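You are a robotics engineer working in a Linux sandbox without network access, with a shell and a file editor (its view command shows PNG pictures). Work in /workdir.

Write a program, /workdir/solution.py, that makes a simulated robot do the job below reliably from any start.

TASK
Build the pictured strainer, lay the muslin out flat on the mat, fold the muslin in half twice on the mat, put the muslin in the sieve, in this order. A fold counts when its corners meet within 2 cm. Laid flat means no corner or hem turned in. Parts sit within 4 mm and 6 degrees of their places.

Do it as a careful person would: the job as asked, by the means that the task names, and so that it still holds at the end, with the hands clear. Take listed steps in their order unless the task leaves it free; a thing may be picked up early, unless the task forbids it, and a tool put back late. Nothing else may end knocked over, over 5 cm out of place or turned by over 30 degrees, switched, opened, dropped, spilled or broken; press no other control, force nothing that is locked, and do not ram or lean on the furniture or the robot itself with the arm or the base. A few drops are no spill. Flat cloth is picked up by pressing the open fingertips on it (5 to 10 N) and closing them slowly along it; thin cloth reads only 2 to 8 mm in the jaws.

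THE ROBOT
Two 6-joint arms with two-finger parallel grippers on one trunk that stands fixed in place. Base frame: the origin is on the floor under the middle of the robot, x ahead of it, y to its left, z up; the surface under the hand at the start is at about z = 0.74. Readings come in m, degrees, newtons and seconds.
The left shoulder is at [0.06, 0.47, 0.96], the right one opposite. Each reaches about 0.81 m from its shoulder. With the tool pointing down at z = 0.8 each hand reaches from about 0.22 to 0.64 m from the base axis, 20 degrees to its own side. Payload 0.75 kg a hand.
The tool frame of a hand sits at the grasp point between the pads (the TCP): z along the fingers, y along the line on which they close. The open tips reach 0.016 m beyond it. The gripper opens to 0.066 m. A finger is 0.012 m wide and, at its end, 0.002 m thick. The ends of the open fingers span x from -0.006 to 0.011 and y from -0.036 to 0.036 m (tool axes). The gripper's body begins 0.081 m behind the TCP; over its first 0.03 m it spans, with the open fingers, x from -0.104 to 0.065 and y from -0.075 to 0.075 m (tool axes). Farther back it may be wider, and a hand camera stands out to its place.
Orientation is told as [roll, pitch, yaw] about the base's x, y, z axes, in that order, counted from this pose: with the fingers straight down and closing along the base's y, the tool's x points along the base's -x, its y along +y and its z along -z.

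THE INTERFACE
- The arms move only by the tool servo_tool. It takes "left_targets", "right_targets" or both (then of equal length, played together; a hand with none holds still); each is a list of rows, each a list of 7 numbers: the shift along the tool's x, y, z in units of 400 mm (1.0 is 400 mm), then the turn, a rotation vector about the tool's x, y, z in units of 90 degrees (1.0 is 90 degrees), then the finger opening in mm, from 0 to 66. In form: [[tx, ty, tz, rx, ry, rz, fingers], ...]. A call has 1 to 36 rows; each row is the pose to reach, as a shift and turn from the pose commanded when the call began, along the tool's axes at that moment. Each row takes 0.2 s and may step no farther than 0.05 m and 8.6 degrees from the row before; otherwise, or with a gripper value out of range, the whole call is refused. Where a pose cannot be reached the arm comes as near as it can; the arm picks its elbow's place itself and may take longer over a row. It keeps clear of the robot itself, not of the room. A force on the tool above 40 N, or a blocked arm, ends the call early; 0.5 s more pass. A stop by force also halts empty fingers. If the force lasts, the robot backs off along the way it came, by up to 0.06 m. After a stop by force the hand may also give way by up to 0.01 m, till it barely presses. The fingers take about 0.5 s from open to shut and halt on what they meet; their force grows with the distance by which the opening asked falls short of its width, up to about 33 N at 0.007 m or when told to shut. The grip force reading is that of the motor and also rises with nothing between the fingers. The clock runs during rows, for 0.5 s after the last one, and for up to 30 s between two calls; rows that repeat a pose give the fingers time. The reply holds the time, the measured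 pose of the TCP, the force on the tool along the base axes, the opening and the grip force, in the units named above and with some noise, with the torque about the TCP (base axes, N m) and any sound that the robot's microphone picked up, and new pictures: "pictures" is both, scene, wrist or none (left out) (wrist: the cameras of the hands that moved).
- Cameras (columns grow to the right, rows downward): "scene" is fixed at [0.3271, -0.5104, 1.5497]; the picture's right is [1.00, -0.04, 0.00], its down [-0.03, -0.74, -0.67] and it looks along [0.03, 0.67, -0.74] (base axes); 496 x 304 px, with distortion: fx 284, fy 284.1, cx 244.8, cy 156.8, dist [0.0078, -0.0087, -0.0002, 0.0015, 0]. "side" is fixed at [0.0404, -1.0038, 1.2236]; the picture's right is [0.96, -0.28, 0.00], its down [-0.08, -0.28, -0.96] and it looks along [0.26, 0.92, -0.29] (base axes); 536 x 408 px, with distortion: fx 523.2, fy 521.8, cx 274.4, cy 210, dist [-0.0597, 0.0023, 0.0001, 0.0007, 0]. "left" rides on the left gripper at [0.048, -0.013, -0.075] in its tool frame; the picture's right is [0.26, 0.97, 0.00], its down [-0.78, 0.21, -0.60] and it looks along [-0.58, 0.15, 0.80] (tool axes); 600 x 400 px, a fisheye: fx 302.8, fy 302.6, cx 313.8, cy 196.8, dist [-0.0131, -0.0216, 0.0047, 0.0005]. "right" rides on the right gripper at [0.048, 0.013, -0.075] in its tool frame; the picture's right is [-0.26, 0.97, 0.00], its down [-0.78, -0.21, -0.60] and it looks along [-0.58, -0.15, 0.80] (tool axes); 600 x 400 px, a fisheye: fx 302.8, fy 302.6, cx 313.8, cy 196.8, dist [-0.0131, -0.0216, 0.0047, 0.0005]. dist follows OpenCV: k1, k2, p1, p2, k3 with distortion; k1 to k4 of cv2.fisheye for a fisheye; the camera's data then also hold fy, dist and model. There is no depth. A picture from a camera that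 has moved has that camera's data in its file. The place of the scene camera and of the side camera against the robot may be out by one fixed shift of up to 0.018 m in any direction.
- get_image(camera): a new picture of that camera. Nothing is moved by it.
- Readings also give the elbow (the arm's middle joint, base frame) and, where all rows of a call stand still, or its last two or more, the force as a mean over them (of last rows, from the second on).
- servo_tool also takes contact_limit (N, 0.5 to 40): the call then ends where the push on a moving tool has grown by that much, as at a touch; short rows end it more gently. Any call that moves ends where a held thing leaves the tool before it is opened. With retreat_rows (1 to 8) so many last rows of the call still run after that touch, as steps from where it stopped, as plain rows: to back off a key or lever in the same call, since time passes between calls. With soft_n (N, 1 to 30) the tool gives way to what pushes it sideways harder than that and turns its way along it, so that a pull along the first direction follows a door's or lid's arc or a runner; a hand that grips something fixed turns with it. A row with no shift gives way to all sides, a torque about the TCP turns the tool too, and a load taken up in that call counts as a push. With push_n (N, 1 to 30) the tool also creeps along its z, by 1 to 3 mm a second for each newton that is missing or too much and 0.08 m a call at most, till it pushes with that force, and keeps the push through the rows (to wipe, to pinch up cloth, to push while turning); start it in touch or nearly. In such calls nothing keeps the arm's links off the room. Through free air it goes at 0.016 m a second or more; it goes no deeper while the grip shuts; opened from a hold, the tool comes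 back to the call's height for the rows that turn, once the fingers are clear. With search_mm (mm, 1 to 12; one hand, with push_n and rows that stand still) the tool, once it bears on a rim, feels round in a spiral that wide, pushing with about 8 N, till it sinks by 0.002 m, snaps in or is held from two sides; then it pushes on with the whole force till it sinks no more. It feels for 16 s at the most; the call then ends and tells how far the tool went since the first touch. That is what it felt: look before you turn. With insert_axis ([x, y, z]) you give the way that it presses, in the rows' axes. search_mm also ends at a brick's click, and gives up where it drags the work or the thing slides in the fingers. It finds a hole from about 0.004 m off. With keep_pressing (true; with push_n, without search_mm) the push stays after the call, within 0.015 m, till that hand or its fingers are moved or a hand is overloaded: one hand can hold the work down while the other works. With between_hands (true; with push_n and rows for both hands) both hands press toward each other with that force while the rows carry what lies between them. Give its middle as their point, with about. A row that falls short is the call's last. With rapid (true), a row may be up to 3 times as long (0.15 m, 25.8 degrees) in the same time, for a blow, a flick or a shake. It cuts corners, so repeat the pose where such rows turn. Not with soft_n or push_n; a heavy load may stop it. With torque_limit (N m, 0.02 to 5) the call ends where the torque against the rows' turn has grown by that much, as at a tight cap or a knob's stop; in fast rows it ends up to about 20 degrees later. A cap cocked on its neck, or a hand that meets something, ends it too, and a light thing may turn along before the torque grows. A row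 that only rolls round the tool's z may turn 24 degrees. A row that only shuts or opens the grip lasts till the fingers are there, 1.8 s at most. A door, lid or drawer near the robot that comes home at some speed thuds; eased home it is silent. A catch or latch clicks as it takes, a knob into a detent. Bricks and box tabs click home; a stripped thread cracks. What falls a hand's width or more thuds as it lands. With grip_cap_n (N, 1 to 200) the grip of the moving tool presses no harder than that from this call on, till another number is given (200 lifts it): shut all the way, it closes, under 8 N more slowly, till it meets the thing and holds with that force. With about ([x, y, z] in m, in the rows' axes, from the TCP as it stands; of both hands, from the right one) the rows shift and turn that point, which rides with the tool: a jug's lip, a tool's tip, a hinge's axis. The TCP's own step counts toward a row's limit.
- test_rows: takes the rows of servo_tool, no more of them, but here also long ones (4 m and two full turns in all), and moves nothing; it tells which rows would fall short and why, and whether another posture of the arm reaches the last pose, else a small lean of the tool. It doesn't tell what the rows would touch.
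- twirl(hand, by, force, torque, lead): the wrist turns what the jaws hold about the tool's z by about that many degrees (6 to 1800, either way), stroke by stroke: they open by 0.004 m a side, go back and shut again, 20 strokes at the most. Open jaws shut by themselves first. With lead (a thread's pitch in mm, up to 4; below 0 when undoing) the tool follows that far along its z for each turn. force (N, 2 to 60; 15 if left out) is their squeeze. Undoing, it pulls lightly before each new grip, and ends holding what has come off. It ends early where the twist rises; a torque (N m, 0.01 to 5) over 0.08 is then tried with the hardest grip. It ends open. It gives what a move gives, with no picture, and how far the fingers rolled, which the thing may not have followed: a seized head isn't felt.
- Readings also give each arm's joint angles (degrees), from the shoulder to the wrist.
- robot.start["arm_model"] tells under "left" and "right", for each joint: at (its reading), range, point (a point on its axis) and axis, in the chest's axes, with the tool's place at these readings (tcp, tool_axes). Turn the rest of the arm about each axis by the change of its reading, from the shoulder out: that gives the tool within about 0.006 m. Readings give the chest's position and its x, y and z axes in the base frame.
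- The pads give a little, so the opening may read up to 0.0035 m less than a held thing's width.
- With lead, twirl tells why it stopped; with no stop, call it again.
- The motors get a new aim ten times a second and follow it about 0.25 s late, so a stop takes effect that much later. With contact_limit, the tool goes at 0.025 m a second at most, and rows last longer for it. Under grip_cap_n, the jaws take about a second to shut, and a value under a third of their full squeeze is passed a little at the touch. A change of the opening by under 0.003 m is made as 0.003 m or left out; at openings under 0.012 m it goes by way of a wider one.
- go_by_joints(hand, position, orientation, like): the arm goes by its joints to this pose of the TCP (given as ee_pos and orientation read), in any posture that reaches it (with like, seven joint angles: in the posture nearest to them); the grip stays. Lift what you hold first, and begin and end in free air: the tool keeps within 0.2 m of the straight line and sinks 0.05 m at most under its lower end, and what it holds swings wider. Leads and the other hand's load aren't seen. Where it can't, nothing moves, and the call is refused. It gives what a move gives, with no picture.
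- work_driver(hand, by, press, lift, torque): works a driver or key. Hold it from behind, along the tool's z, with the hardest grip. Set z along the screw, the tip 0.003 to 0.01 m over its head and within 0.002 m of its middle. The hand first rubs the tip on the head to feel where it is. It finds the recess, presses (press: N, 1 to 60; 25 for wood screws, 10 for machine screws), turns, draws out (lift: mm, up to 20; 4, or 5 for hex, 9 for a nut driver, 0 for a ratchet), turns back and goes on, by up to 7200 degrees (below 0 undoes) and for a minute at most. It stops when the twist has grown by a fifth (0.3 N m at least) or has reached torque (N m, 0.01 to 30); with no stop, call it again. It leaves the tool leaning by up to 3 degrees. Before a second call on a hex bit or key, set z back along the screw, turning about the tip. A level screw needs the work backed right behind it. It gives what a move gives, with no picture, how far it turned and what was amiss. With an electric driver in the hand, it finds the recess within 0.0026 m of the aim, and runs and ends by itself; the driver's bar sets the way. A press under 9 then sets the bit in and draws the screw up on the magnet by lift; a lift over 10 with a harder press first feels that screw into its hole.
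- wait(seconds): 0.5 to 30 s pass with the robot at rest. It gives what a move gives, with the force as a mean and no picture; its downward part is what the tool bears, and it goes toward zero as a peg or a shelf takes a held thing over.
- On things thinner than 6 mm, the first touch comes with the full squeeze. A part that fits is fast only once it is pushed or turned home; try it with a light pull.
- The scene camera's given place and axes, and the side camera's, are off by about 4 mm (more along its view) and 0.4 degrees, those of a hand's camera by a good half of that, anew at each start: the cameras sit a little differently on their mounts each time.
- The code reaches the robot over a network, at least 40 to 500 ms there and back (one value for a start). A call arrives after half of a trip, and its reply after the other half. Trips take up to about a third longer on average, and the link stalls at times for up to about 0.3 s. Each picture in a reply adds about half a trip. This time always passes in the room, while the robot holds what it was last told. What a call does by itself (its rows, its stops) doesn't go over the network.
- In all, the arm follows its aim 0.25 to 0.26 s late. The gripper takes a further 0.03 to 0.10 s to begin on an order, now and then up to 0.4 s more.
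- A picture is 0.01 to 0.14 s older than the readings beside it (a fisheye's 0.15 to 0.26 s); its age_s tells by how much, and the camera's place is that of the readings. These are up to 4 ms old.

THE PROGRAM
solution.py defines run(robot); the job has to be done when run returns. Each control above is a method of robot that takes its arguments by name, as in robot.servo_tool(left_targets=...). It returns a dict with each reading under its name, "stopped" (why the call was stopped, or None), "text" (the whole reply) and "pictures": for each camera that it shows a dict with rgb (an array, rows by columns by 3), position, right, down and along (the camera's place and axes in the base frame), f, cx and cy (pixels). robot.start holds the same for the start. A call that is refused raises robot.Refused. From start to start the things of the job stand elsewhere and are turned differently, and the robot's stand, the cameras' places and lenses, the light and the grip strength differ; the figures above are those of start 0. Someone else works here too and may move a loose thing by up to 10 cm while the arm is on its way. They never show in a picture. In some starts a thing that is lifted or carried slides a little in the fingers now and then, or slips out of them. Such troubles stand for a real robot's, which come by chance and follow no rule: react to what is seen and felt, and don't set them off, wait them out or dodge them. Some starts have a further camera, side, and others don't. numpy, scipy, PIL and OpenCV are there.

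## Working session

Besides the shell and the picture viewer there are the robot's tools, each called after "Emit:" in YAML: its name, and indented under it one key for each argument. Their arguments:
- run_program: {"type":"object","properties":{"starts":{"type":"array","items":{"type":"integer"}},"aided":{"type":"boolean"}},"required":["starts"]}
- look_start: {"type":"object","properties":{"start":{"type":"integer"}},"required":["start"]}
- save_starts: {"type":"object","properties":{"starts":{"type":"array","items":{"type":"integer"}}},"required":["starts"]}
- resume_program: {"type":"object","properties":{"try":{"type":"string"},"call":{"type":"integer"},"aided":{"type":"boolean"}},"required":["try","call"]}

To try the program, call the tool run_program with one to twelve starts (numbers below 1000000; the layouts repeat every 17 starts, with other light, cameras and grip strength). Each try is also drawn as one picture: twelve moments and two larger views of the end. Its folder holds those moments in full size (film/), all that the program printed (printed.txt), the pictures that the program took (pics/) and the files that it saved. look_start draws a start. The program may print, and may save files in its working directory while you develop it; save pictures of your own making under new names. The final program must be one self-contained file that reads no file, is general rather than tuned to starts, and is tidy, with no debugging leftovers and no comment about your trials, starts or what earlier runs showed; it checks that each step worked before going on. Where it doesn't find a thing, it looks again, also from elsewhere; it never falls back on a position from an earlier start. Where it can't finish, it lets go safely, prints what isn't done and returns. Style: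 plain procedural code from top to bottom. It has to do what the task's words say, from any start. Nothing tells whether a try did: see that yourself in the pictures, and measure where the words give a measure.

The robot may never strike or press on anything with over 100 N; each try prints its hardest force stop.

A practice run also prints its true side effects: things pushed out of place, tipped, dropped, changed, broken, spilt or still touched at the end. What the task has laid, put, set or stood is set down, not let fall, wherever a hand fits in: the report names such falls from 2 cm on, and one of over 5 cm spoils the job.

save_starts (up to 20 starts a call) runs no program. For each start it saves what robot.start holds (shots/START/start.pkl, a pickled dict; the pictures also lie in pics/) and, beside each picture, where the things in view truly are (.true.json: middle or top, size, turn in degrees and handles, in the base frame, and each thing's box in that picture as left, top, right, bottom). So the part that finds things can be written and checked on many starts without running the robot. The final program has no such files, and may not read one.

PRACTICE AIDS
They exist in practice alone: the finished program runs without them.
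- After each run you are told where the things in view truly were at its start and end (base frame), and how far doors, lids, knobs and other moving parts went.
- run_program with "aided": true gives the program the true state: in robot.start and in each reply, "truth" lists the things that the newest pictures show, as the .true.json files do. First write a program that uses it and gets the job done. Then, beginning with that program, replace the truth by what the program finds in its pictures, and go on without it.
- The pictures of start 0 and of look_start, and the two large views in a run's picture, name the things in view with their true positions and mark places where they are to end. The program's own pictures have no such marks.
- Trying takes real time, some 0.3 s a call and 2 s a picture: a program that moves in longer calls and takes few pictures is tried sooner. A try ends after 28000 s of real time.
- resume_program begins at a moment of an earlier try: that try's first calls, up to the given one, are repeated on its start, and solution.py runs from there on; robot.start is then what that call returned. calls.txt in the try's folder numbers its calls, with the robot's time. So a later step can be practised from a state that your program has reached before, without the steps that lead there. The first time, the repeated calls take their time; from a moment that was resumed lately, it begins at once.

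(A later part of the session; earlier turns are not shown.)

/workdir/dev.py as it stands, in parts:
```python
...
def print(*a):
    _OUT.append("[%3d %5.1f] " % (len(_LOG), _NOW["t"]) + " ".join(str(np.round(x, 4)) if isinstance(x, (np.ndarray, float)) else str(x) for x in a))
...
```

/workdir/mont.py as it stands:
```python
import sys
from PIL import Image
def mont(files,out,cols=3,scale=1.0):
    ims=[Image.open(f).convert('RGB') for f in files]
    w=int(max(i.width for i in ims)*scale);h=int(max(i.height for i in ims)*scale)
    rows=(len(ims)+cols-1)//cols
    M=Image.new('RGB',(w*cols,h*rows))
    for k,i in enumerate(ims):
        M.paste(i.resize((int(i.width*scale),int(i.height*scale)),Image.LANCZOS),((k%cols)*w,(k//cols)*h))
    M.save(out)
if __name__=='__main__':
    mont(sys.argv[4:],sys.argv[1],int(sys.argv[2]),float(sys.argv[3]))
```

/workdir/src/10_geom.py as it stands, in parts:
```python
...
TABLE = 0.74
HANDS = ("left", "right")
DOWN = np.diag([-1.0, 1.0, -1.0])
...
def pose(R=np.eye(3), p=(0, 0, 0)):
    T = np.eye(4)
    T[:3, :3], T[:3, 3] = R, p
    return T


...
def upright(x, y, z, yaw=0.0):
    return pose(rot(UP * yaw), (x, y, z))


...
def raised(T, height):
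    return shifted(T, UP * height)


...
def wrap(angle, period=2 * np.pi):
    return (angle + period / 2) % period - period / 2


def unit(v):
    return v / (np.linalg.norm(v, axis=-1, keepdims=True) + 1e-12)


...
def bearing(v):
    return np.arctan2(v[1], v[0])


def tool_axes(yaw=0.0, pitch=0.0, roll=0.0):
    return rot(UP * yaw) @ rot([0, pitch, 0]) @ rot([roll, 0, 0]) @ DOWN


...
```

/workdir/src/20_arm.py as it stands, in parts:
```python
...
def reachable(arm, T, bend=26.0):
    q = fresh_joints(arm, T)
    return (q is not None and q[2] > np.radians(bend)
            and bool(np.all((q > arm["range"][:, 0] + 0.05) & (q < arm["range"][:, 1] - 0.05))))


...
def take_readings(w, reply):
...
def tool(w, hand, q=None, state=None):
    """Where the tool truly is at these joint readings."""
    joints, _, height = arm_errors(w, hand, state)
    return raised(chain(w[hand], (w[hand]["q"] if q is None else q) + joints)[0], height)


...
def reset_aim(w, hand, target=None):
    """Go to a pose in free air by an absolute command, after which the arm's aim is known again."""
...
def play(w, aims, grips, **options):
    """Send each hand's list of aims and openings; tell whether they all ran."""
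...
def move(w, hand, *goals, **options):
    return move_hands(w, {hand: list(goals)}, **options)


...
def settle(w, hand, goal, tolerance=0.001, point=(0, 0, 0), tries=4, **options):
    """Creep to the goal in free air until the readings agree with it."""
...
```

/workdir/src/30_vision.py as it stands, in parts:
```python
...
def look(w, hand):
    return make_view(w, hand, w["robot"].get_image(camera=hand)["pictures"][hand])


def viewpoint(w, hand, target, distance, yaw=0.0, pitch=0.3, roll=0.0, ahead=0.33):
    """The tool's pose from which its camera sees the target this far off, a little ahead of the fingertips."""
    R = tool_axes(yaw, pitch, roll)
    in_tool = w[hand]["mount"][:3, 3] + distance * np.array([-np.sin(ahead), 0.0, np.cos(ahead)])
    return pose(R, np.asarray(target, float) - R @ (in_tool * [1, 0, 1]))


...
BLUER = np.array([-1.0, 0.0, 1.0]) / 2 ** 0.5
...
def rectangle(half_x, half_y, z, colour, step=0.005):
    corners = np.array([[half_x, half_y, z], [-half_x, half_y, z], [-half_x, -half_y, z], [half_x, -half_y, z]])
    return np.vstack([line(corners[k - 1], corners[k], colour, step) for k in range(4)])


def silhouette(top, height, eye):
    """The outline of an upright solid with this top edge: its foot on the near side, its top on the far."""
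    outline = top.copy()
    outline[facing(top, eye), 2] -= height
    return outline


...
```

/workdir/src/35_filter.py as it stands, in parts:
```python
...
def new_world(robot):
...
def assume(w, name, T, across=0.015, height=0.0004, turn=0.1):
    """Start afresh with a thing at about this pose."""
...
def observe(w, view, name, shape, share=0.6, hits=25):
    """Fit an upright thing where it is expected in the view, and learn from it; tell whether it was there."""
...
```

```bash
cd /workdir && cat src/30_vision.py src/35_filter.py
```

```text
# ---------------------------------------------------------------- cameras

FINGER = np.array([[0.009, 0, 0.014], [0.009, 0.002, 0.014], [-0.004, 0, 0.016], [-0.004, 0.002, 0.016],
                   [0.021, 0.022, -0.041], [0.019, 0, -0.041], [-0.014, 0, -0.058], [-0.012, 0, -0.068],
                   [-0.012, 0.022, -0.068], [0.02, 0.022, -0.068]])
KNUCKLE = np.array([[0.0155 + 0.014 * np.cos(a), y, -0.055 + 0.014 * np.sin(a)]
                    for a in np.arange(12) * np.pi / 6 for y in (0, 0.024)]
                   + [[x, y, -0.072] for x in (-0.01, 0.026) for y in (0, 0.03)])


def project(view, points):
    """Pixels of points given in the frame of a fisheye camera."""
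    radius = np.hypot(points[..., 0], points[..., 1]) + 1e-12
    angle, k = np.minimum(np.arctan2(radius, points[..., 2]), 1.5), view["dist"]
    square = angle * angle
    scale = angle * (1 + square * (k[0] + square * (k[1] + square * (k[2] + square * k[3])))) / radius
    return np.stack([view["f"] * scale * points[..., 0] + view["cx"],
                     view["fy"] * scale * points[..., 1] + view["cy"]], -1)


def pixels(view, points):
    """Pixels of points given in the base frame."""
    return project(view, apply(inv(view["camera"]), points))


def sight_lines(view, uv):
    """Directions, in the base frame, in which pixels look."""
    x, y = (uv[..., 0] - view["cx"]) / view["f"], (uv[..., 1] - view["cy"]) / view["fy"]
    radius, k = np.hypot(x, y) + 1e-12, view["dist"]
    angle = radius
    for _ in range(6):
        angle = radius / (1 + k[0] * angle ** 2 + k[1] * angle ** 4 + k[2] * angle ** 6 + k[3] * angle ** 8)
    local = np.stack([np.sin(angle) * x / radius, np.sin(angle) * y / radius, np.cos(angle)], -1)
    return local @ view["camera"][:3, :3].T


def sample(image, uv, how=cv2.INTER_LINEAR):
    uv = uv.astype(np.float32)
    return cv2.remap(image, uv[..., 0], uv[..., 1], how)


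def disc(radius):
    return cv2.getStructuringElement(cv2.MORPH_ELLIPSE, (2 * radius + 1, 2 * radius + 1))


def hide(view, points, margin=3):
    """Mark the convex body with these corners (camera frame) as blocking the view."""
    i, j = np.triu_indices(len(points), 1)
    dense = np.vstack([points[i] + (points[j] - points[i]) * share for share in np.linspace(0, 1, 7)])
    dense = dense[dense[:, 2] > 0.1 * np.linalg.norm(dense, axis=1)]
    if len(dense) > 2:
        blocked = np.zeros_like(view["free"])
        cv2.fillConvexPoly(blocked, cv2.convexHull(project(view, dense).astype(np.int32)), 1)
        view["free"][cv2.dilate(blocked, disc(margin)) > 0] = 0


def mount(w, hand, state=None):
    """The pose of a hand's camera in its tool frame."""
    return w[hand]["mount"] @ from6(arm_errors(w, hand, state)[1])


def camera_pose(w, view, state=None):
    return tool(w, view["hand"], view["q"], state) @ mount(w, view["hand"], state)


def make_view(w, hand, picture):
    """A hand camera's picture with its pose and the mask of what the fingers leave free."""
    view = dict(picture, hand=hand, q=w[hand]["q"], opening=w[hand]["opening"])
    view["smooth"] = cv2.GaussianBlur(picture["rgb"].astype(np.float32), (0, 0), 0.7)
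    rows, columns = np.indices(picture["rgb"].shape[:2])
    view["free"] = (np.hypot(columns - view["cx"], rows - view["cy"]) < view["f"]).astype(np.uint8)
    view["camera"] = camera_pose(w, view)
    for side in (-1, 1):
        for body in (FINGER, KNUCKLE):
            hide(view, apply(inv(mount(w, hand)), (body + [0, view["opening"] / 2, 0]) * [1, side, 1]), 5)
    return view


def look(w, hand):
    return make_view(w, hand, w["robot"].get_image(camera=hand)["pictures"][hand])


def viewpoint(w, hand, target, distance, yaw=0.0, pitch=0.3, roll=0.0, ahead=0.33):
    """The tool's pose from which its camera sees the target this far off, a little ahead of the fingertips."""
    R = tool_axes(yaw, pitch, roll)
    in_tool = w[hand]["mount"][:3, 3] + distance * np.array([-np.sin(ahead), 0.0, np.cos(ahead)])
    return pose(R, np.asarray(target, float) - R @ (in_tool * [1, 0, 1]))


# ---------------------------------------------------------------- outlines
# An outline is an array of rows: a point, the tangent there (counter-clockwise round the thing,
# as the camera sees it), and the way in which the colour changes outward (zero for any way).

ANY, BRIGHTER = np.zeros(3), np.ones(3) / 3 ** 0.5
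BLUER = np.array([-1.0, 0.0, 1.0]) / 2 ** 0.5
GREENER = np.array([-1.0, 2.0, -1.0]) / 6 ** 0.5


def line(a, b, colour, step=0.005):
    a, b = np.asarray(a, float), np.asarray(b, float)
    count = max(int(np.linalg.norm(b - a) / step), 2)
    share = (np.arange(count)[:, None] + 0.5) / count
    return np.c_[a + share * (b - a), np.tile(unit(b - a), (count, 1)), np.tile(colour, (count, 1))]


def circle(middle, radius, colour, count=24):
    angle = (np.arange(count) + 0.5) * 2 * np.pi / count
    out = np.c_[np.cos(angle), np.sin(angle), np.zeros(count)]
    return np.c_[np.asarray(middle) + radius * out, np.cross(UP, out), np.tile(colour, (count, 1))]


def facing(outline, eye):
    """Which points of a level outline have their outer side turned to the eye."""
    return (np.cross(outline[:, 3:6], UP) * (eye - outline[:, :3])).sum(1) > 0


def rectangle(half_x, half_y, z, colour, step=0.005):
    corners = np.array([[half_x, half_y, z], [-half_x, half_y, z], [-half_x, -half_y, z], [half_x, -half_y, z]])
    return np.vstack([line(corners[k - 1], corners[k], colour, step) for k in range(4)])


def silhouette(top, height, eye):
    """The outline of an upright solid with this top edge: its foot on the near side, its top on the far."""
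    outline = top.copy()
    outline[facing(top, eye), 2] -= height
    return outline


def flanks(radius, low, high, eye, colour, step=0.003):
    """The two straight edges of an upright cylinder's outline."""
    spread_angle = np.arccos(min(radius / np.hypot(eye[0], eye[1]), 1.0))
    right, left = (radius * heading(bearing(eye) + side * spread_angle) for side in (1, -1))
    return np.vstack([line(right + UP * low, right + UP * high, colour, step),
                      line(left + UP * high, left + UP * low, colour, step)])


def find_edges(view, T, outline, reach):
    """Look for each outline point's edge up to `reach` pixels across it; T puts the outline in the camera frame."""
    points = apply(T, outline[:, :3])
    uv = project(view, points)
    along = unit(project(view, points + 1e-4 * outline[:, 3:6] @ T[:3, :3].T) - uv)
    out = along[:, ::-1] * [-1, 1]
    offsets = np.arange(-reach - 1, reach + 1.1, 0.5)
    grid = uv[:, None] + offsets[None, :, None] * out[:, None]
    profile = sum(sample(view["smooth"], grid + k * along[:, None], cv2.INTER_CUBIC) for k in (-1, 0, 1)) / 3
    free = sample(view["free"], grid, cv2.INTER_NEAREST) > 0
    change = profile[:, 2:] - profile[:, :-2]
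    strength = np.where(outline[:, 6:].any(1)[:, None], (change * outline[:, None, 6:]).sum(2),
                        np.linalg.norm(change, axis=2))
    before, here, after = strength[:, :-2], strength[:, 1:-1], strength[:, 2:]
    offsets = offsets[2:-2]
    peaks = (here > before) & (here >= after) & (here > 3.0) & free[:, :-4] & free[:, 4:]
    score = np.sqrt(np.abs(here)) * peaks * np.exp(-0.5 * (offsets / reach) ** 2)
    best = np.arange(len(uv)), score.argmax(1)
    offset = offsets[best[1]] + 0.25 * (before - after)[best] / np.minimum((before - 2 * here + after)[best], -1e-6)
    seen = free[:, free.shape[1] // 2] & (points[:, 2] > 0)
    return uv + offset[:, None] * out, out, seen & (score[best] > 0), seen


def fit_outline(view, guess, shape, doubt, reaches):
    """Fit a thing's pose in the camera frame to the picture's edges, given a guess and its covariance."""
    T, prior = guess, np.linalg.inv(doubt)
    information, error, seen = np.zeros((6, 6)), np.zeros(0), np.zeros(0)
    for reach in reaches:
        outline = shape(inv(T)[:3, 3])
        edge, out, found, seen = find_edges(view, T, outline, reach)

        def errors(trial):
            return ((project(view, apply(trial, outline[found, :3])) - edge[found]) * out[found]).sum(1)

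        for _ in range(3):
            error = errors(T)
            J = np.stack([(errors(T @ from6(d * 1e-6)) - error) / 1e-6 for d in np.eye(6)], 1)
            weight = 1 / (1 + (error / (0.25 * reach)) ** 2) / (0.35 * reach) ** 2
            information = J.T @ (J * weight[:, None])
            T = T @ from6(-np.linalg.solve(information + prior, J.T @ (weight * error) + prior @ to6(inv(guess) @ T)))
        error = errors(T)
    hits = int((np.abs(error) < 0.8).sum())
    return {"pose": T, "information": information, "hits": hits, "share": hits / max(seen.sum(), 1)}


# ---------------------------------------------------------------- calibration
# One Kalman filter holds, for each arm, its six joint errors, the error of its camera's mount
# and that of its height over the table, and for each thing that stands upright its place (x, y, z of its top) and its turn.

ARM_DOUBT = np.r_[np.radians([0.8, 0.8, 0.8, 2.0, 2.0, 2.0]), [0.003] * 3, np.radians([0.3] * 3), 0.008]
JITTER = spread([0.0004] * 3, np.radians([0.1] * 3))


def new_world(robot):
    start = robot.start
    w = {"robot": robot, "state": np.zeros(26), "doubt": spread(ARM_DOUBT, ARM_DOUBT), "slots": {}}
    for hand in HANDS:
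        w[hand] = new_arm(start, hand)
    take_readings(w, start)
    for hand in HANDS:
        picture = start["pictures"][hand]
        left, _, right = np.linalg.svd(np.c_[picture["right"], picture["down"], picture["along"]])
        w[hand]["mount"] = inv(w[hand]["read"]) @ pose(left @ right, picture["position"])
        w[hand]["aim"] = w[hand]["read"]
    return w


def place_of(w, name, state=None):
    first = w["slots"][name]
    return upright(*(w["state"] if state is None else state)[first:first + 4])


def assume(w, name, T, across=0.015, height=0.0004, turn=0.1):
    """Start afresh with a thing at about this pose."""
    if name not in w["slots"]:
        w["slots"][name] = len(w["state"])
        w["state"], w["doubt"] = np.pad(w["state"], (0, 4)), np.pad(w["doubt"], (0, 4))
    own = slice(w["slots"][name], w["slots"][name] + 4)
    w["state"][own] = [*T[:3, 3], yaw_of(T)]
    w["doubt"][own, :] = w["doubt"][:, own] = 0
    w["doubt"][own, own] = spread([across, across, height, turn])


def loosen(w, name, across, turn):
    """Allow for a thing having been nudged."""
    own = slice(w["slots"][name], w["slots"][name] + 4)
    w["doubt"][own, own] += spread([across, across, 0.0, turn])


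def linearise(w, view, predict, state):
    """A predicted pose in the camera frame, how it changes with the state, and its scatter from picture to picture."""
    T = predict(state)
    J = np.zeros((6, len(state)))
    first = 13 * HANDS.index(view["hand"])
    for k in [*range(first, first + 13), *range(26, len(state))]:
        nudged = state.copy()
        nudged[k] += 1e-6
        J[:, k] = to6(inv(T) @ predict(nudged)) / 1e-6
    in_tool = mount(w, view["hand"], state) @ T
    wrist = pose(p=(0, 0, -0.1))
    G = np.stack([to6(inv(in_tool) @ wrist @ from6(d * 1e-6) @ inv(wrist) @ in_tool) / 1e-6 for d in np.eye(6)], 1)
    return T, J, G @ JITTER @ G.T


def reaches_for(view, T, doubt, shape):
    """Search widths in pixels, from what the doubt allows down to a fine one."""
    points = shape(inv(T)[:3, 3])[::7, :3]
    root = np.linalg.cholesky(doubt + 1e-14 * np.eye(6))
    shifts = [project(view, apply(T @ from6(column), points)) - project(view, apply(T, points)) for column in root.T]
    width = 2.5 * np.median(np.sqrt(sum((shift ** 2).sum(1) for shift in shifts)))
    return [reach for reach in (18, 12, 8, 5) if reach < 1.5 * width] + [4, 3, 2, 2]


def absorb(w, view, predict, fit, scattered=True):
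    """Update the filter with a fitted pose, unless it is too far from what was expected."""
    state = w["state"].copy()
    for _ in range(3):
        T, J, scatter = linearise(w, view, predict, state)
        weight = fit["information"] @ np.linalg.inv(np.eye(6) + scattered * scatter @ fit["information"])
        weight = weight @ np.linalg.inv(np.eye(6) + J @ w["doubt"] @ J.T @ weight)
        surprise = to6(inv(T) @ fit["pose"]) + J @ (state - w["state"])
        gain = w["doubt"] @ J.T @ weight
        state = w["state"] + gain @ surprise
    fit["surprise"] = float(surprise @ weight @ surprise)
    if fit["surprise"] > 45:
        return False
    doubt = w["doubt"] - gain @ J @ w["doubt"]
    w["state"], w["doubt"] = state, (doubt + doubt.T) / 2
    view["camera"] = camera_pose(w, view)
    return True


def observe(w, view, name, shape, share=0.6, hits=25):
    """Fit an upright thing where it is expected in the view, and learn from it; tell whether it was there."""
    def predict(state):
        return inv(camera_pose(w, view, state)) @ place_of(w, name, state)

    guess, J, scatter = linearise(w, view, predict, w["state"])
    doubt = J @ w["doubt"] @ J.T + scatter
    fit = fit_outline(view, guess, shape, doubt, reaches_for(view, guess, doubt, shape))
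    good = fit["share"] >= share and fit["hits"] >= hits and absorb(w, view, predict, fit)
    w["last_fit"] = fit  # DEV
    print("observe", name, view["hand"], good, fit["hits"], round(fit["share"], 2), round(fit.get("surprise", -1), 1), w["state"][w["slots"][name]:][:4])  # DEV
    return good
```

```bash
cd /workdir && cat mk dev.py rp.py m1.py t2.py
```

```text
#!/bin/bash
cat src/[1-8]*.py $1 dev.py > solution.py && python3 -c "import ast;ast.parse(open('solution.py').read())"

# ---- development wrapper
import pickle as _pickle, traceback as _tb, time as _time, builtins as _b
_LOG = []
_OUT = []
_NOW = {"t": 0}
def print(*a):
    _OUT.append("[%3d %5.1f] " % (len(_LOG), _NOW["t"]) + " ".join(str(np.round(x, 4)) if isinstance(x, (np.ndarray, float)) else str(x) for x in a))
def _strip(r):
    r = dict(r); r["pictures"] = {c: {k: v for k, v in p.items() if k != "rgb"} for c, p in r.get("pictures", {}).items()}
    return r
class _Rec:
    def __init__(s, robot): s.r = robot; s.start = robot.start; s.Refused = robot.Refused
    def __getattr__(s, name):
        def call(**k):
            try: r = getattr(s.r, name)(**k)
            except s.Refused as e:
                _LOG.append((name, k, {"refused": str(e)})); print("REFUSED", name, str(e)); raise
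            _LOG.append((name, k, _strip(r))); _NOW["t"] = r.get("t", _NOW["t"])
            if r.get("stopped"): print("stopped:", r["stopped"])
            return r
        return call
_run = run
def run(robot):
    np.set_printoptions(precision=4, suppress=True, linewidth=200)
    t0 = _time.time(); c0 = _time.process_time()
    try: _run(_Rec(robot))
    except Exception: _OUT.append(_tb.format_exc()); _b.print(_OUT[-1][-400:])
    _pickle.dump((_strip(robot.start), _LOG), open("log.pkl", "wb"))
    open("log.txt", "w").write("\n".join(_OUT) + "\n")
    _b.print("wall %.0f cpu %.0f" % (_time.time() - t0, _time.process_time() - c0), _OUT[-1][-150:] if _OUT else "")
"""load the library and logged runs offline"""
import glob, pickle, os, sys
exec(''.join(open(f).read() for f in sorted(glob.glob('/workdir/src/[1-8]*.py'))))
np.set_printoptions(precision=4,suppress=True,linewidth=190)
def load(run):
    if not os.path.isdir(run): run=glob.glob(f'/workdir/runs/{run}*')[0]
    s,L=pickle.load(open(run+'/log.pkl','rb'))
    files={c:sorted(glob.glob(f'{run}/pics/*_{c}.png')) for c in('left','right','scene','side')}
    need={c:sum(c in r.get('pictures',{}) for r in [s]+[l[2] for l in L]) for c in files}
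    files={c:f[len(f)-need[c]:] for c,f in files.items()}
    for r in [s]+[l[2] for l in L]:
        for c,p in r.get('pictures',{}).items():
            p['file']=files[c].pop(0);p['rgb']=cv2.imread(p['file'])[...,::-1].copy()
    return s,L
class Replay:
    class Refused(Exception): pass
    class End(BaseException): pass
    def __init__(s,run,upto=None): s.start,s.L=load(run);s.k=0;s.upto=upto or len(s.L)
    def __getattr__(s,name):
        def call(**k):
            if s.k>=s.upto: raise s.End('end')
            n,kk,r=s.L[s.k]
            if n!=name: raise s.End(f'diverged at {s.k}: {name} vs {n}')
            s.k+=1
            if 'refused' in r: raise s.Refused(r['refused'])
            return r
        return call
def mmdeg(v): return np.r_[v[:3]*1e3,np.degrees(v[3:])].round(2)
def save(name,img,scale=1):
    if scale!=1: img=cv2.resize(img,None,fx=scale,fy=scale,interpolation=cv2.INTER_CUBIC if scale>1 else cv2.INTER_AREA)
    cv2.imwrite(name,img[...,::-1] if img.ndim==3 else img)
def grid(ims,cols):
    h=max(i.shape[0] for i in ims);w=max(i.shape[1] for i in ims)
    M=np.zeros((h*((len(ims)+cols-1)//cols),w*cols,3),np.uint8)
    for k,i in enumerate(ims): M[k//cols*h:k//cols*h+i.shape[0],k%cols*w:k%cols*w+i.shape[1]]=i if i.ndim==3 else i[...,None]
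    return M
def draw(view,T,E,im=None,col=(255,0,0),sc=1):
    im=cv2.resize(view['rgb'],None,fx=sc,fy=sc,interpolation=cv2.INTER_CUBIC) if im is None else im
    for u in project(view,apply(T,E[:,:3])): cv2.circle(im,tuple(int(round((v+.5)*sc-.5)) for v in u),1 if sc>1.5 else 0,col,-1)
    return im
def label(im,t):
    im=im.copy();cv2.putText(im,str(t),(4,18),0,.6,(255,0,0),2);return im
from rp import *
s,L=load('005');w=new_world(Replay('005'))
tr={t['name']:t for t in s['truth'] if 'centre' in t}
HOLES=np.array([[x,y,0] for x in(-.106,.106) for y in(-.06,.06)])
shapes={'strainer base':lambda e:np.vstack([silhouette(rectangle(.122,.085,0,BLUER),.016,e)]+[circle(h,.0065,BRIGHTER,10) for h in HOLES]),
'mat':lambda e:silhouette(rectangle(.15,.15,0,BLUER,.01),.004,e),
'sieve':lambda e:silhouette(rectangle(.088,.088,0,-GREENER),.034,e)}
for n in shapes: assume(w,n,upright(*tr[n]['centre'][:2],tr[n]['foot_top_z'][1],np.radians(tr[n]['yaw'])))
V=[]
for n,k,r in L:
    if n=='get_image':
        v=make_view(w,'left',r['pictures']['left']);V.append(v)
        if len(sys.argv)>1:
            p=r['pictures']['left'];l,_,rr=np.linalg.svd(np.c_[p['right'],p['down'],p['along']])
            v['q']=solve_joints(w['left'],pose(l@rr,p['position'])@inv(w['left']['mount']),v['q'])
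        for name in shapes: observe(w,v,name,shapes[name])
    else: take_readings(w,r)
print(w['state'][12],np.sqrt(w['doubt'][12,12]),np.degrees(w['state'][:6]),mmdeg(w['state'][6:12]));sd=np.sqrt(np.diag(w['doubt']));print(np.degrees(sd[:6]),mmdeg(sd[6:12]))
for n in shapes: print(n,tr[n]['centre'],np.radians(tr[n]['yaw']))
for v in V: v['camera']=camera_pose(w,v)
del w['robot'];pickle.dump((w,V,tr),open('m1.pkl','wb'))
def new_world(robot):
    start = robot.start
    w = {"robot": robot, "state": np.zeros(24)}
    for hand in HANDS: w[hand] = new_arm(start, hand)
    take_readings(w, start)
    for hand in HANDS:
        p = start["pictures"][hand]
        w[hand]["mount"] = inv(w[hand]["read"]) @ pose(rot(rotvec(np.c_[p["right"], p["down"], p["along"]])), p["position"])
        w[hand]["aim"] = w[hand]["read"]
    return w
def run(robot):
    w=new_world(robot);h='left'
    tr={t['name']:np.array(t['centre']) for t in robot.start['truth'] if 'centre' in t}
    rad=np.radians
    for hand in HANDS:
        reset_aim(w,hand);print('reset',w['reply']['text'][-300:])
    move(w,'right',pose(DOWN,[.33,-.25,1.0]))
    def v(name,d,yaw,pitch,roll=0,dz=0,ahead=.33):
        T=viewpoint(w,h,tr[name]+[0,0,dz],d,rad(yaw),rad(pitch),rad(roll),ahead)
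        if not reachable(w[h],T) or T[2,3]<0.90 and name!='strainer base': print('skip',name,yaw,pitch,T[:3,3]);return
        mid=between(tool(w,h),T,.5);mid[2,3]=max(mid[2,3],.93)
        move(w,h,mid,T);r=look(w,h);print(name,miss_of(w,h,T)*1e3, list(w['reply']) if d==.3 else '')
    v('strainer base',.3,0,15);v('strainer base',.27,-60,0,15);v('strainer base',.27,60,5,-15);v('strainer base',.25,0,-10,20);v('strainer base',.25,0,30,-20)
    v('tin hopper',.28,0,20);v('tin hopper',.28,90,-15);v('tin hopper',.3,70,-35);v('tin hopper',.25,45,15,20);v('tin hopper',.3,-90,20)
    v('catch can',.27,0,0);v('catch can',.27,60,-15);v('catch can',.27,-60,0,0,0,.4);v('catch can',.3,0,-30);v('drip dish',.24,0,0)
    v('sieve',.27,0,0);v('sieve',.29,0,-25);v('sieve',.27,-60,0)
    for p in ([.27,.47,.9],[.38,.26,.9],[.56,.68,.94],[.45,.05,.82]):
        T=pose(DOWN,p);move(w,h,raised(T,.02),T);print('arrive',miss_of(w,h,T)*1e3)
        for k in range(3): move(w,h,T,step=.008,learn=True);print(' settle',miss_of(w,h,T)*1e3)
        for d in ([0,0,-.01],[0,0,-.02],[.002,0,-.02],[.002,.002,-.02],[0,0,-.02],[0,0,-.04],[0,0,0]):
            G=shifted(T,d);move(w,h,G,step=.006,learn=True);print('  ',d,(miss_of(w,h,G)*1e3).round(1),(miss_of(w,h,G,(0,0,.1))*1e3).round(1))
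        print(np.degrees(w[h]['lead']).round(2).tolist())
        move(w,h,pose(DOWN,[.4,p[1],.95]))
```

View /workdir/start0/pics/000_scene.png

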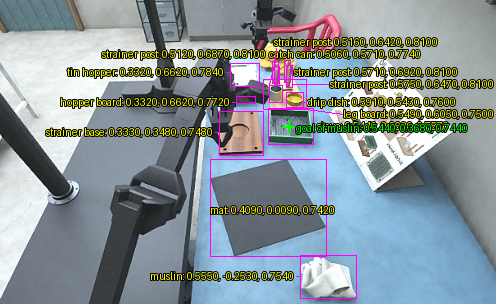

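View /workdir/start0/pics/000_side.png

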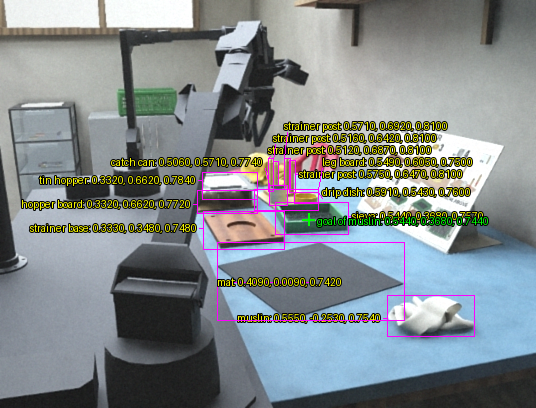

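```bash
cd /workdir && ls v runs/005_start6 runs/005_start6/pics; cat shots/0/pics/*scene.true.json | head -c 5000
```

```text
runs/005_start6:
calls.txt
film
film.png
log.pkl
log.txt
pics
printed.txt
solution.py

runs/005_start6/pics:
000_left.json
000_left.png
000_right.json
000_right.png
000_scene.json
000_scene.png
000_side.json
000_side.png
006_left.json
006_left.png
009_left.json
009_left.png
012_left.json
012_left.png
014_left.json
014_left.png
017_left.json
017_left.png
019_left.json
019_left.png
022_left.json
022_left.png
024_left.json
024_left.png
027_left.json
027_left.png
030_left.json
030_left.png
032_left.json
032_left.png
035_left.json
035_left.png
038_left.json
038_left.png
040_left.json
040_left.png
043_left.json
043_left.png
045_left.json
045_left.png
048_left.json
048_left.png
050_left.json
050_left.png

v:
a.png
b.png
{"time_s": 0.0, "things": [{"name": "strainer base", "centre": [0.333, 0.348, 0.748], "size": [0.244, 0.17, 0.016], "yaw": -89.0, "tilt": 0, "foot_top_z": [0.74, 0.756], "box": [219, 111, 263, 155]}, {"name": "drip dish", "centre": [0.591, 0.543, 0.76], "size": [0.078, 0.078, 0.024], "yaw": -85.0, "tilt": 0, "foot_top_z": [0.748, 0.772], "box": [286, 92, 303, 107]}, {"name": "catch can", "centre": [0.506, 0.571, 0.774], "size": [0.056, 0.056, 0.052], "yaw": -85.0, "tilt": 0, "foot_top_z": [0.748, 0.8], "box": [269, 85, 282, 102]}, {"name": "strainer post", "centre": [0.512, 0.687, 0.81], "size": [0.018, 0.018, 0.122], "yaw": -85.0, "tilt": 0, "foot_top_z": [0.749, 0.871], "box": [272, 61, 278, 83]}, {"name": "strainer post", "centre": [0.516, 0.642, 0.81], "size": [0.018, 0.018, 0.122], "yaw": -85.0, "tilt": 0, "foot_top_z": [0.749, 0.871], "box": [274, 66, 279, 85]}, {"name": "strainer post", "centre": [0.571, 0.692, 0.81], "size": [0.018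, 0.018, 0.122], "yaw": -85.0, "tilt": 0, "foot_top_z": [0.749, 0.871], "box": [284, 60, 290, 82]}, {"name": "strainer post", "centre": [0.575, 0.647, 0.81], "size": [0.018, 0.018, 0.122], "yaw": -85.0, "tilt": 0, "foot_top_z": [0.749, 0.871], "box": [286, 65, 292, 87]}, {"name": "tin hopper", "centre": [0.332, 0.662, 0.784], "size": [0.24, 0.192, 0.064], "yaw": -89.0, "tilt": 0, "foot_top_z": [0.752, 0.816], "box": [230, 63, 259, 86]}, {"name": "sieve", "centre": [0.544, 0.368, 0.757], "size": [0.176, 0.176, 0.034], "yaw": -97.0, "tilt": 0, "foot_top_z": [0.74, 0.774], "box": [268, 108, 313, 144]}, {"name": "muslin", "centre": [0.555, -0.253, 0.754], "corners": [[0.624, -0.298, 0.751], [0.629, -0.221, 0.741], [0.499, -0.207, 0.741], [0.484, -0.272, 0.753]], "top_z": 0.789, "own_corners": [[0.544, -0.183, 0.741], [0.49, -0.228, 0.741], [0.584, -0.291, 0.767], [0.629, -0.221, 0.741]], "lies_open": 0.22, "box": [300, 255, 356, 298]}, {"name": "mat", "top": [0.409, 0.009, 0.744], "size": [0.3, 0.3], "yaw": -74.0}, {"name": "sieve", "top": [0.544, 0.368, 0.744], "size": [0.158, 0.158], "yaw": -97.0}, {"name": "mat", "centre": [0.409, 0.009, 0.742], "size": [0.3, 0.3, 0.004], "yaw": -74.0, "tilt": 0, "foot_top_z": [0.74, 0.744], "box": [210, 159, 326, 256]}, {"name": "hopper board", "centre": [0.332, 0.662, 0.772], "size": [0.22, 0.19, 0.064], "yaw": -89.0, "tilt": 0, "foot_top_z": [0.74, 0.804], "box": [236, 96, 255, 103]}, {"name": "leg board", "centre": [0.549, 0.605, 0.75], "size": [0.23, 0.16, 0.02], "yaw": -85.0, "tilt": 0, "foot_top_z": [0.74, 0.76], "box": [263, 79, 306, 109]}]}
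```

```bash
cd /workdir && cat > t3.py <<'EOF'

def truth(w, name):
    return [t for t in w["reply"].get("truth", []) if t["name"] == name and "centre" in t]

MAT_SHAPE = lambda e: silhouette(rectangle(.15, .15, 0, BLUER, .01), .004, e)
def cloth_state(w):
    for t in truth(w, "muslin"): print("  cloth", t.get("own_corners"), t.get("lies_open"), t.get("top_z"), {k: v for k, v in t.items() if k not in ("name", "own_corners", "lies_open", "top_z", "box", "corners")})

def run(robot):
    w = new_world(robot); h = 'right'; rad = np.radians
    mat = truth(w, "mat")[0]; cl = truth(w, "muslin")[0]
    for hand in HANDS: reset_aim(w, hand)
    assume(w, "mat", upright(*mat["centre"][:2], 0.744, rad(mat["yaw"])))
    def v(p, d, yaw, pitch, roll=0, ahead=.33, obs=True):
        T = viewpoint(w, h, p, d, rad(yaw), rad(pitch), rad(roll), ahead)
        if not reachable(w[h], T): print('skip', yaw, pitch, T[:3, 3]); return
        move(w, h, T); view = look(w, h)
        if obs: observe(w, view, "mat", MAT_SHAPE)
    m = np.array(mat["centre"]); c = np.array(cl["centre"])
    v(m, .36, 0, 15); v(m, .33, 60, -10); v(m, .33, 90, -25); v(m + [0, -.1, 0], .3, -40, 0, -15)
    v(c, .25, 0, 0); v(c, .22, 90, 0); v(c, .22, -80, 10); v(c, .18, 0, -15)
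    print(np.degrees(w['state'][13:19]), w['state'][19:26])
    corner = np.array(cl["own_corners"][1]); inward = unit((c - corner) * [1, 1, 0])
    print(corner, inward)
    yaw = wrap(bearing(inward) - np.pi / 2, np.pi)
    G = pose(tool_axes(yaw), [*(corner + inward * 0.012)[:2], TABLE + 0.016])
    move(w, h, raised(G, .05), raised(G, .012), grip=40)
    settle(w, h, raised(G, .012), .002)
    look(w, h); print('before', tool(w, h)[:3, 3], w[h]['force'])
    a = w[h]['aim']
    play(w, {h: [a] * 10}, {h: [40] * 10}, push_n=6)
    print('pressed', tool(w, h)[:3, 3], w[h]['force'], w['reply']['text'][-600:]); look(w, h)
    a = w[h]['aim']
    play(w, {h: [a] * 14}, {h: list(np.linspace(40, 0, 11)) + [0] * 3}, push_n=6)
    print('shut', tool(w, h)[:3, 3], w[h]['force'], w[h]['opening'], w['reply']['text'][-600:]); look(w, h)
    move(w, h, raised(G, .08), pictures="both"); print('lift', w[h]['opening']); cloth_state(w)
    move(w, h, pose(DOWN, [.42, -.15, 1.1]), pictures="both"); print('lift', w[h]['opening']); cloth_state(w)
    robot.get_image(camera="side")
    take_readings(w, robot.wait(seconds=2)); robot.get_image(camera="scene"); cloth_state(w)
EOF
./mk t3.py
```

```text
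(no output)
```

Emit:
run_program:
  starts: [0]
  aided: true

```text
start 0: the program ran to its end; ended at 57 s after 25 calls; force stops 0; side effects: muslin is still touched; picture: runs/007_start0/film.png
truly, at the start (base frame, m): strainer base middle [0.333, 0.348, 0.748], turned -89.0 degrees; drip dish middle [0.591, 0.543, 0.76], turned -85.0 degrees; catch can middle [0.506, 0.571, 0.774], turned -85.0 degrees; strainer post middle [0.512, 0.687, 0.81], turned -85.0 degrees; strainer post middle [0.516, 0.642, 0.81], turned -85.0 degrees; strainer post middle [0.571, 0.692, 0.81], turned -85.0 degrees; strainer post middle [0.575, 0.647, 0.81], turned -85.0 degrees; tin hopper middle [0.332, 0.662, 0.784], turned -89.0 degrees; sieve middle [0.544, 0.368, 0.757], turned -97.0 degrees; muslin middle [0.555, -0.253, 0.754], its own corners [[0.544, -0.183, 0.741], [0.49, -0.228, 0.741], [0.584, -0.291, 0.767], [0.629, -0.221, 0.741]], 22% lying open; mat top [0.409, 0.009, 0.744], turned -74.0 degrees; sieve top [0.544, 0.368, 0.744], turned -97.0 degrees; mat middle [0.409, 0.009, 0.742], turned -74.0 degrees; hopper board middle [0.332, 0.662, 0.772], turned -89.0 degrees; leg board middle [0.549, 0.605, 0.75], turned -85.0 degrees
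truly, at the end (base frame, m): strainer base middle [0.333, 0.348, 0.748], turned -89.0 degrees; drip dish middle [0.591, 0.543, 0.76], turned -85.0 degrees; catch can middle [0.506, 0.571, 0.774], turned -85.0 degrees; strainer post middle [0.512, 0.687, 0.81], turned -85.0 degrees; strainer post middle [0.516, 0.642, 0.81], turned -85.0 degrees; strainer post middle [0.571, 0.692, 0.81], turned -85.0 degrees; strainer post middle [0.575, 0.647, 0.81], turned -85.0 degrees; tin hopper middle [0.332, 0.662, 0.784], turned -89.0 degrees; sieve middle [0.544, 0.368, 0.757], turned -97.0 degrees; muslin middle [0.398, -0.147, 0.954], its own corners [[0.455, -0.173, 0.878], [0.43, -0.129, 1.065], [0.381, -0.152, 0.902], [0.382, -0.132, 0.813]], 14% lying open; mat top [0.409, 0.009, 0.744], turned -74.0 degrees; sieve top [0.544, 0.368, 0.744], turned -97.0 degrees; mat middle [0.409, 0.009, 0.742], turned -74.0 degrees; hopper board middle [0.332, 0.662, 0.772], turned -89.0 degrees; leg board middle [0.549, 0.605, 0.75], turned -85.0 degrees
wall 249 cpu 1    cloth [[0.453, -0.176, 0.878], [0.43, -0.129, 1.065], [0.379, -0.154, 0.902], [0.381, -0.131, 0.813]] 0.14 1.083 {'centre': [0.398, -0.148, 0.954]}
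```

```bash
cd /workdir && cat runs/007_start0/log.txt; ls runs/007_start0/pics | grep png | tr '\n' ' '; python3 mont.py v/a.png 3 1 $(ls runs/007_start0/pics/*right.png | tail -n +5 | head -9)
```

```text
[  2   1.8] skip 0 15 [0.4108 0.009  1.0166]
[  4   5.4] observe mat right True 78 1.0 2.7 [ 0.4165  0.0048  0.744  -1.3178]
[  6   8.3] observe mat right True 79 1.0 0.4 [ 0.417   0.0037  0.744  -1.318 ]
[  6   8.3] skip -40 0 [ 0.4055 -0.0175  0.9438]
[  8  13.2] observe mat right True 29 0.97 4.3 [ 0.4193  0.0044  0.744  -1.299 ]
[ 10  18.1] observe mat right True 49 0.86 1.3 [ 0.4194  0.0053  0.744  -1.2969]
[ 12  25.2] observe mat right False 17 1.0 -1 [ 0.4194  0.0053  0.744  -1.2969]
[ 14  29.7] observe mat right False 20 1.0 -1 [ 0.4194  0.0053  0.744  -1.2969]
[ 14  29.7] [ 0.2888  0.3385 -0.7246 -2.6039 -1.0044 -2.0412] [-0.003  -0.0012  0.001  -0.0024  0.0033  0.0019  0.001 ]
[ 14  29.7] [ 0.49  -0.228  0.741] [ 0.9333 -0.359   0.    ]
[ 16  34.2] before [ 0.5001 -0.2321  0.7671] [-2.7 -1.9  0.1]
[ 17  37.2] pressed [ 0.5053 -0.2292  0.7593] [-3.92 -2.13  4.16] nt angles: [8.7, -2.0, 0.0, 89.9, -0.2, 92.7, 8.5]
left_elbow: [0.109, 0.4629, 1.2619]
right_ee_pos: [0.4969, -0.2282, 0.7582]
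right_orientation: [1.7, -1.4, 65.4]
right_wrist_force: [-4.6, -1.5, 9.4]
right_mean force: [-3.92, -2.13, 4.16]
right_wrist_torque: [-0.18, -0.06, -0.03]
right_opening: 0.0398
right_grasp_force: 0.0
right_joint angles: [28.1, 44.9, 0.0, 80.3, 2.6, 54.8, -38.9]
right_elbow: [0.2841, -0.351, 1.131]
right joints allow a turn about the tool's z of: [210.0, -130.0]
chest position: [-0.0001, 0.0, 0.9601]
chest axes: [[1.0, 0.0, 0.0002], [0.0, 1.0, 0.0], [-0.0002, 0.0, 1.0]]
[ 19  46.4] shut [ 0.508  -0.2291  0.7598] [ 0.46 -0.42  7.73] 0.002 es: [8.7, -2.0, 0.0, 89.9, -0.2, 92.7, 8.5]
left_elbow: [0.109, 0.4629, 1.2619]
right_ee_pos: [0.4996, -0.2281, 0.7586]
right_orientation: [1.2, -1.6, 65.4]
right_wrist_force: [2.1, 0.5, 7.4]
right_mean force: [0.46, -0.42, 7.73]
right_wrist_torque: [-0.02, -0.01, -0.02]
right_opening: 0.002
right_grasp_force: 12.0
right_joint angles: [28.1, 45.0, 0.0, 80.0, 2.4, 54.5, -38.8]
right_elbow: [0.2839, -0.3497, 1.13]
right joints allow a turn about the tool's z of: [210.0, -130.0]
chest position: [-0.0001, 0.0001, 0.9601]
chest axes: [[1.0, 0.0, 0.0001], [0.0, 1.0, -0.0001], [-0.0001, 0.0001, 1.0]]
[ 21  48.9] lift 0.002
[ 21  48.9]   cloth [[0.547, -0.179, 0.741], [0.477, -0.215, 0.803], [0.573, -0.288, 0.765], [0.632, -0.224, 0.741]] 0.24 0.818 {'centre': [0.551, -0.248, 0.763]}
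[ 22  53.0] lift 0.002
[ 22  53.0]   cloth [[0.453, -0.176, 0.878], [0.43, -0.129, 1.065], [0.382, -0.159, 0.902], [0.386, -0.132, 0.812]] 0.14 1.083 {'centre': [0.4, -0.148, 0.954]}
[ 25  56.2]   cloth [[0.453, -0.176, 0.878], [0.43, -0.129, 1.065], [0.379, -0.154, 0.902], [0.381, -0.131, 0.813]] 0.14 1.083 {'centre': [0.398, -0.148, 0.954]}
000_left.png 000_right.png 000_scene.png 000_side.png 005_right.png 007_right.png 010_right.png 012_right.png 016_right.png 018_right.png 021_right.png 023_right.png 026_right.png 027_right.png 027_scene.png 028_right.png 028_scene.png 029_side.png 031_scene.png 
```

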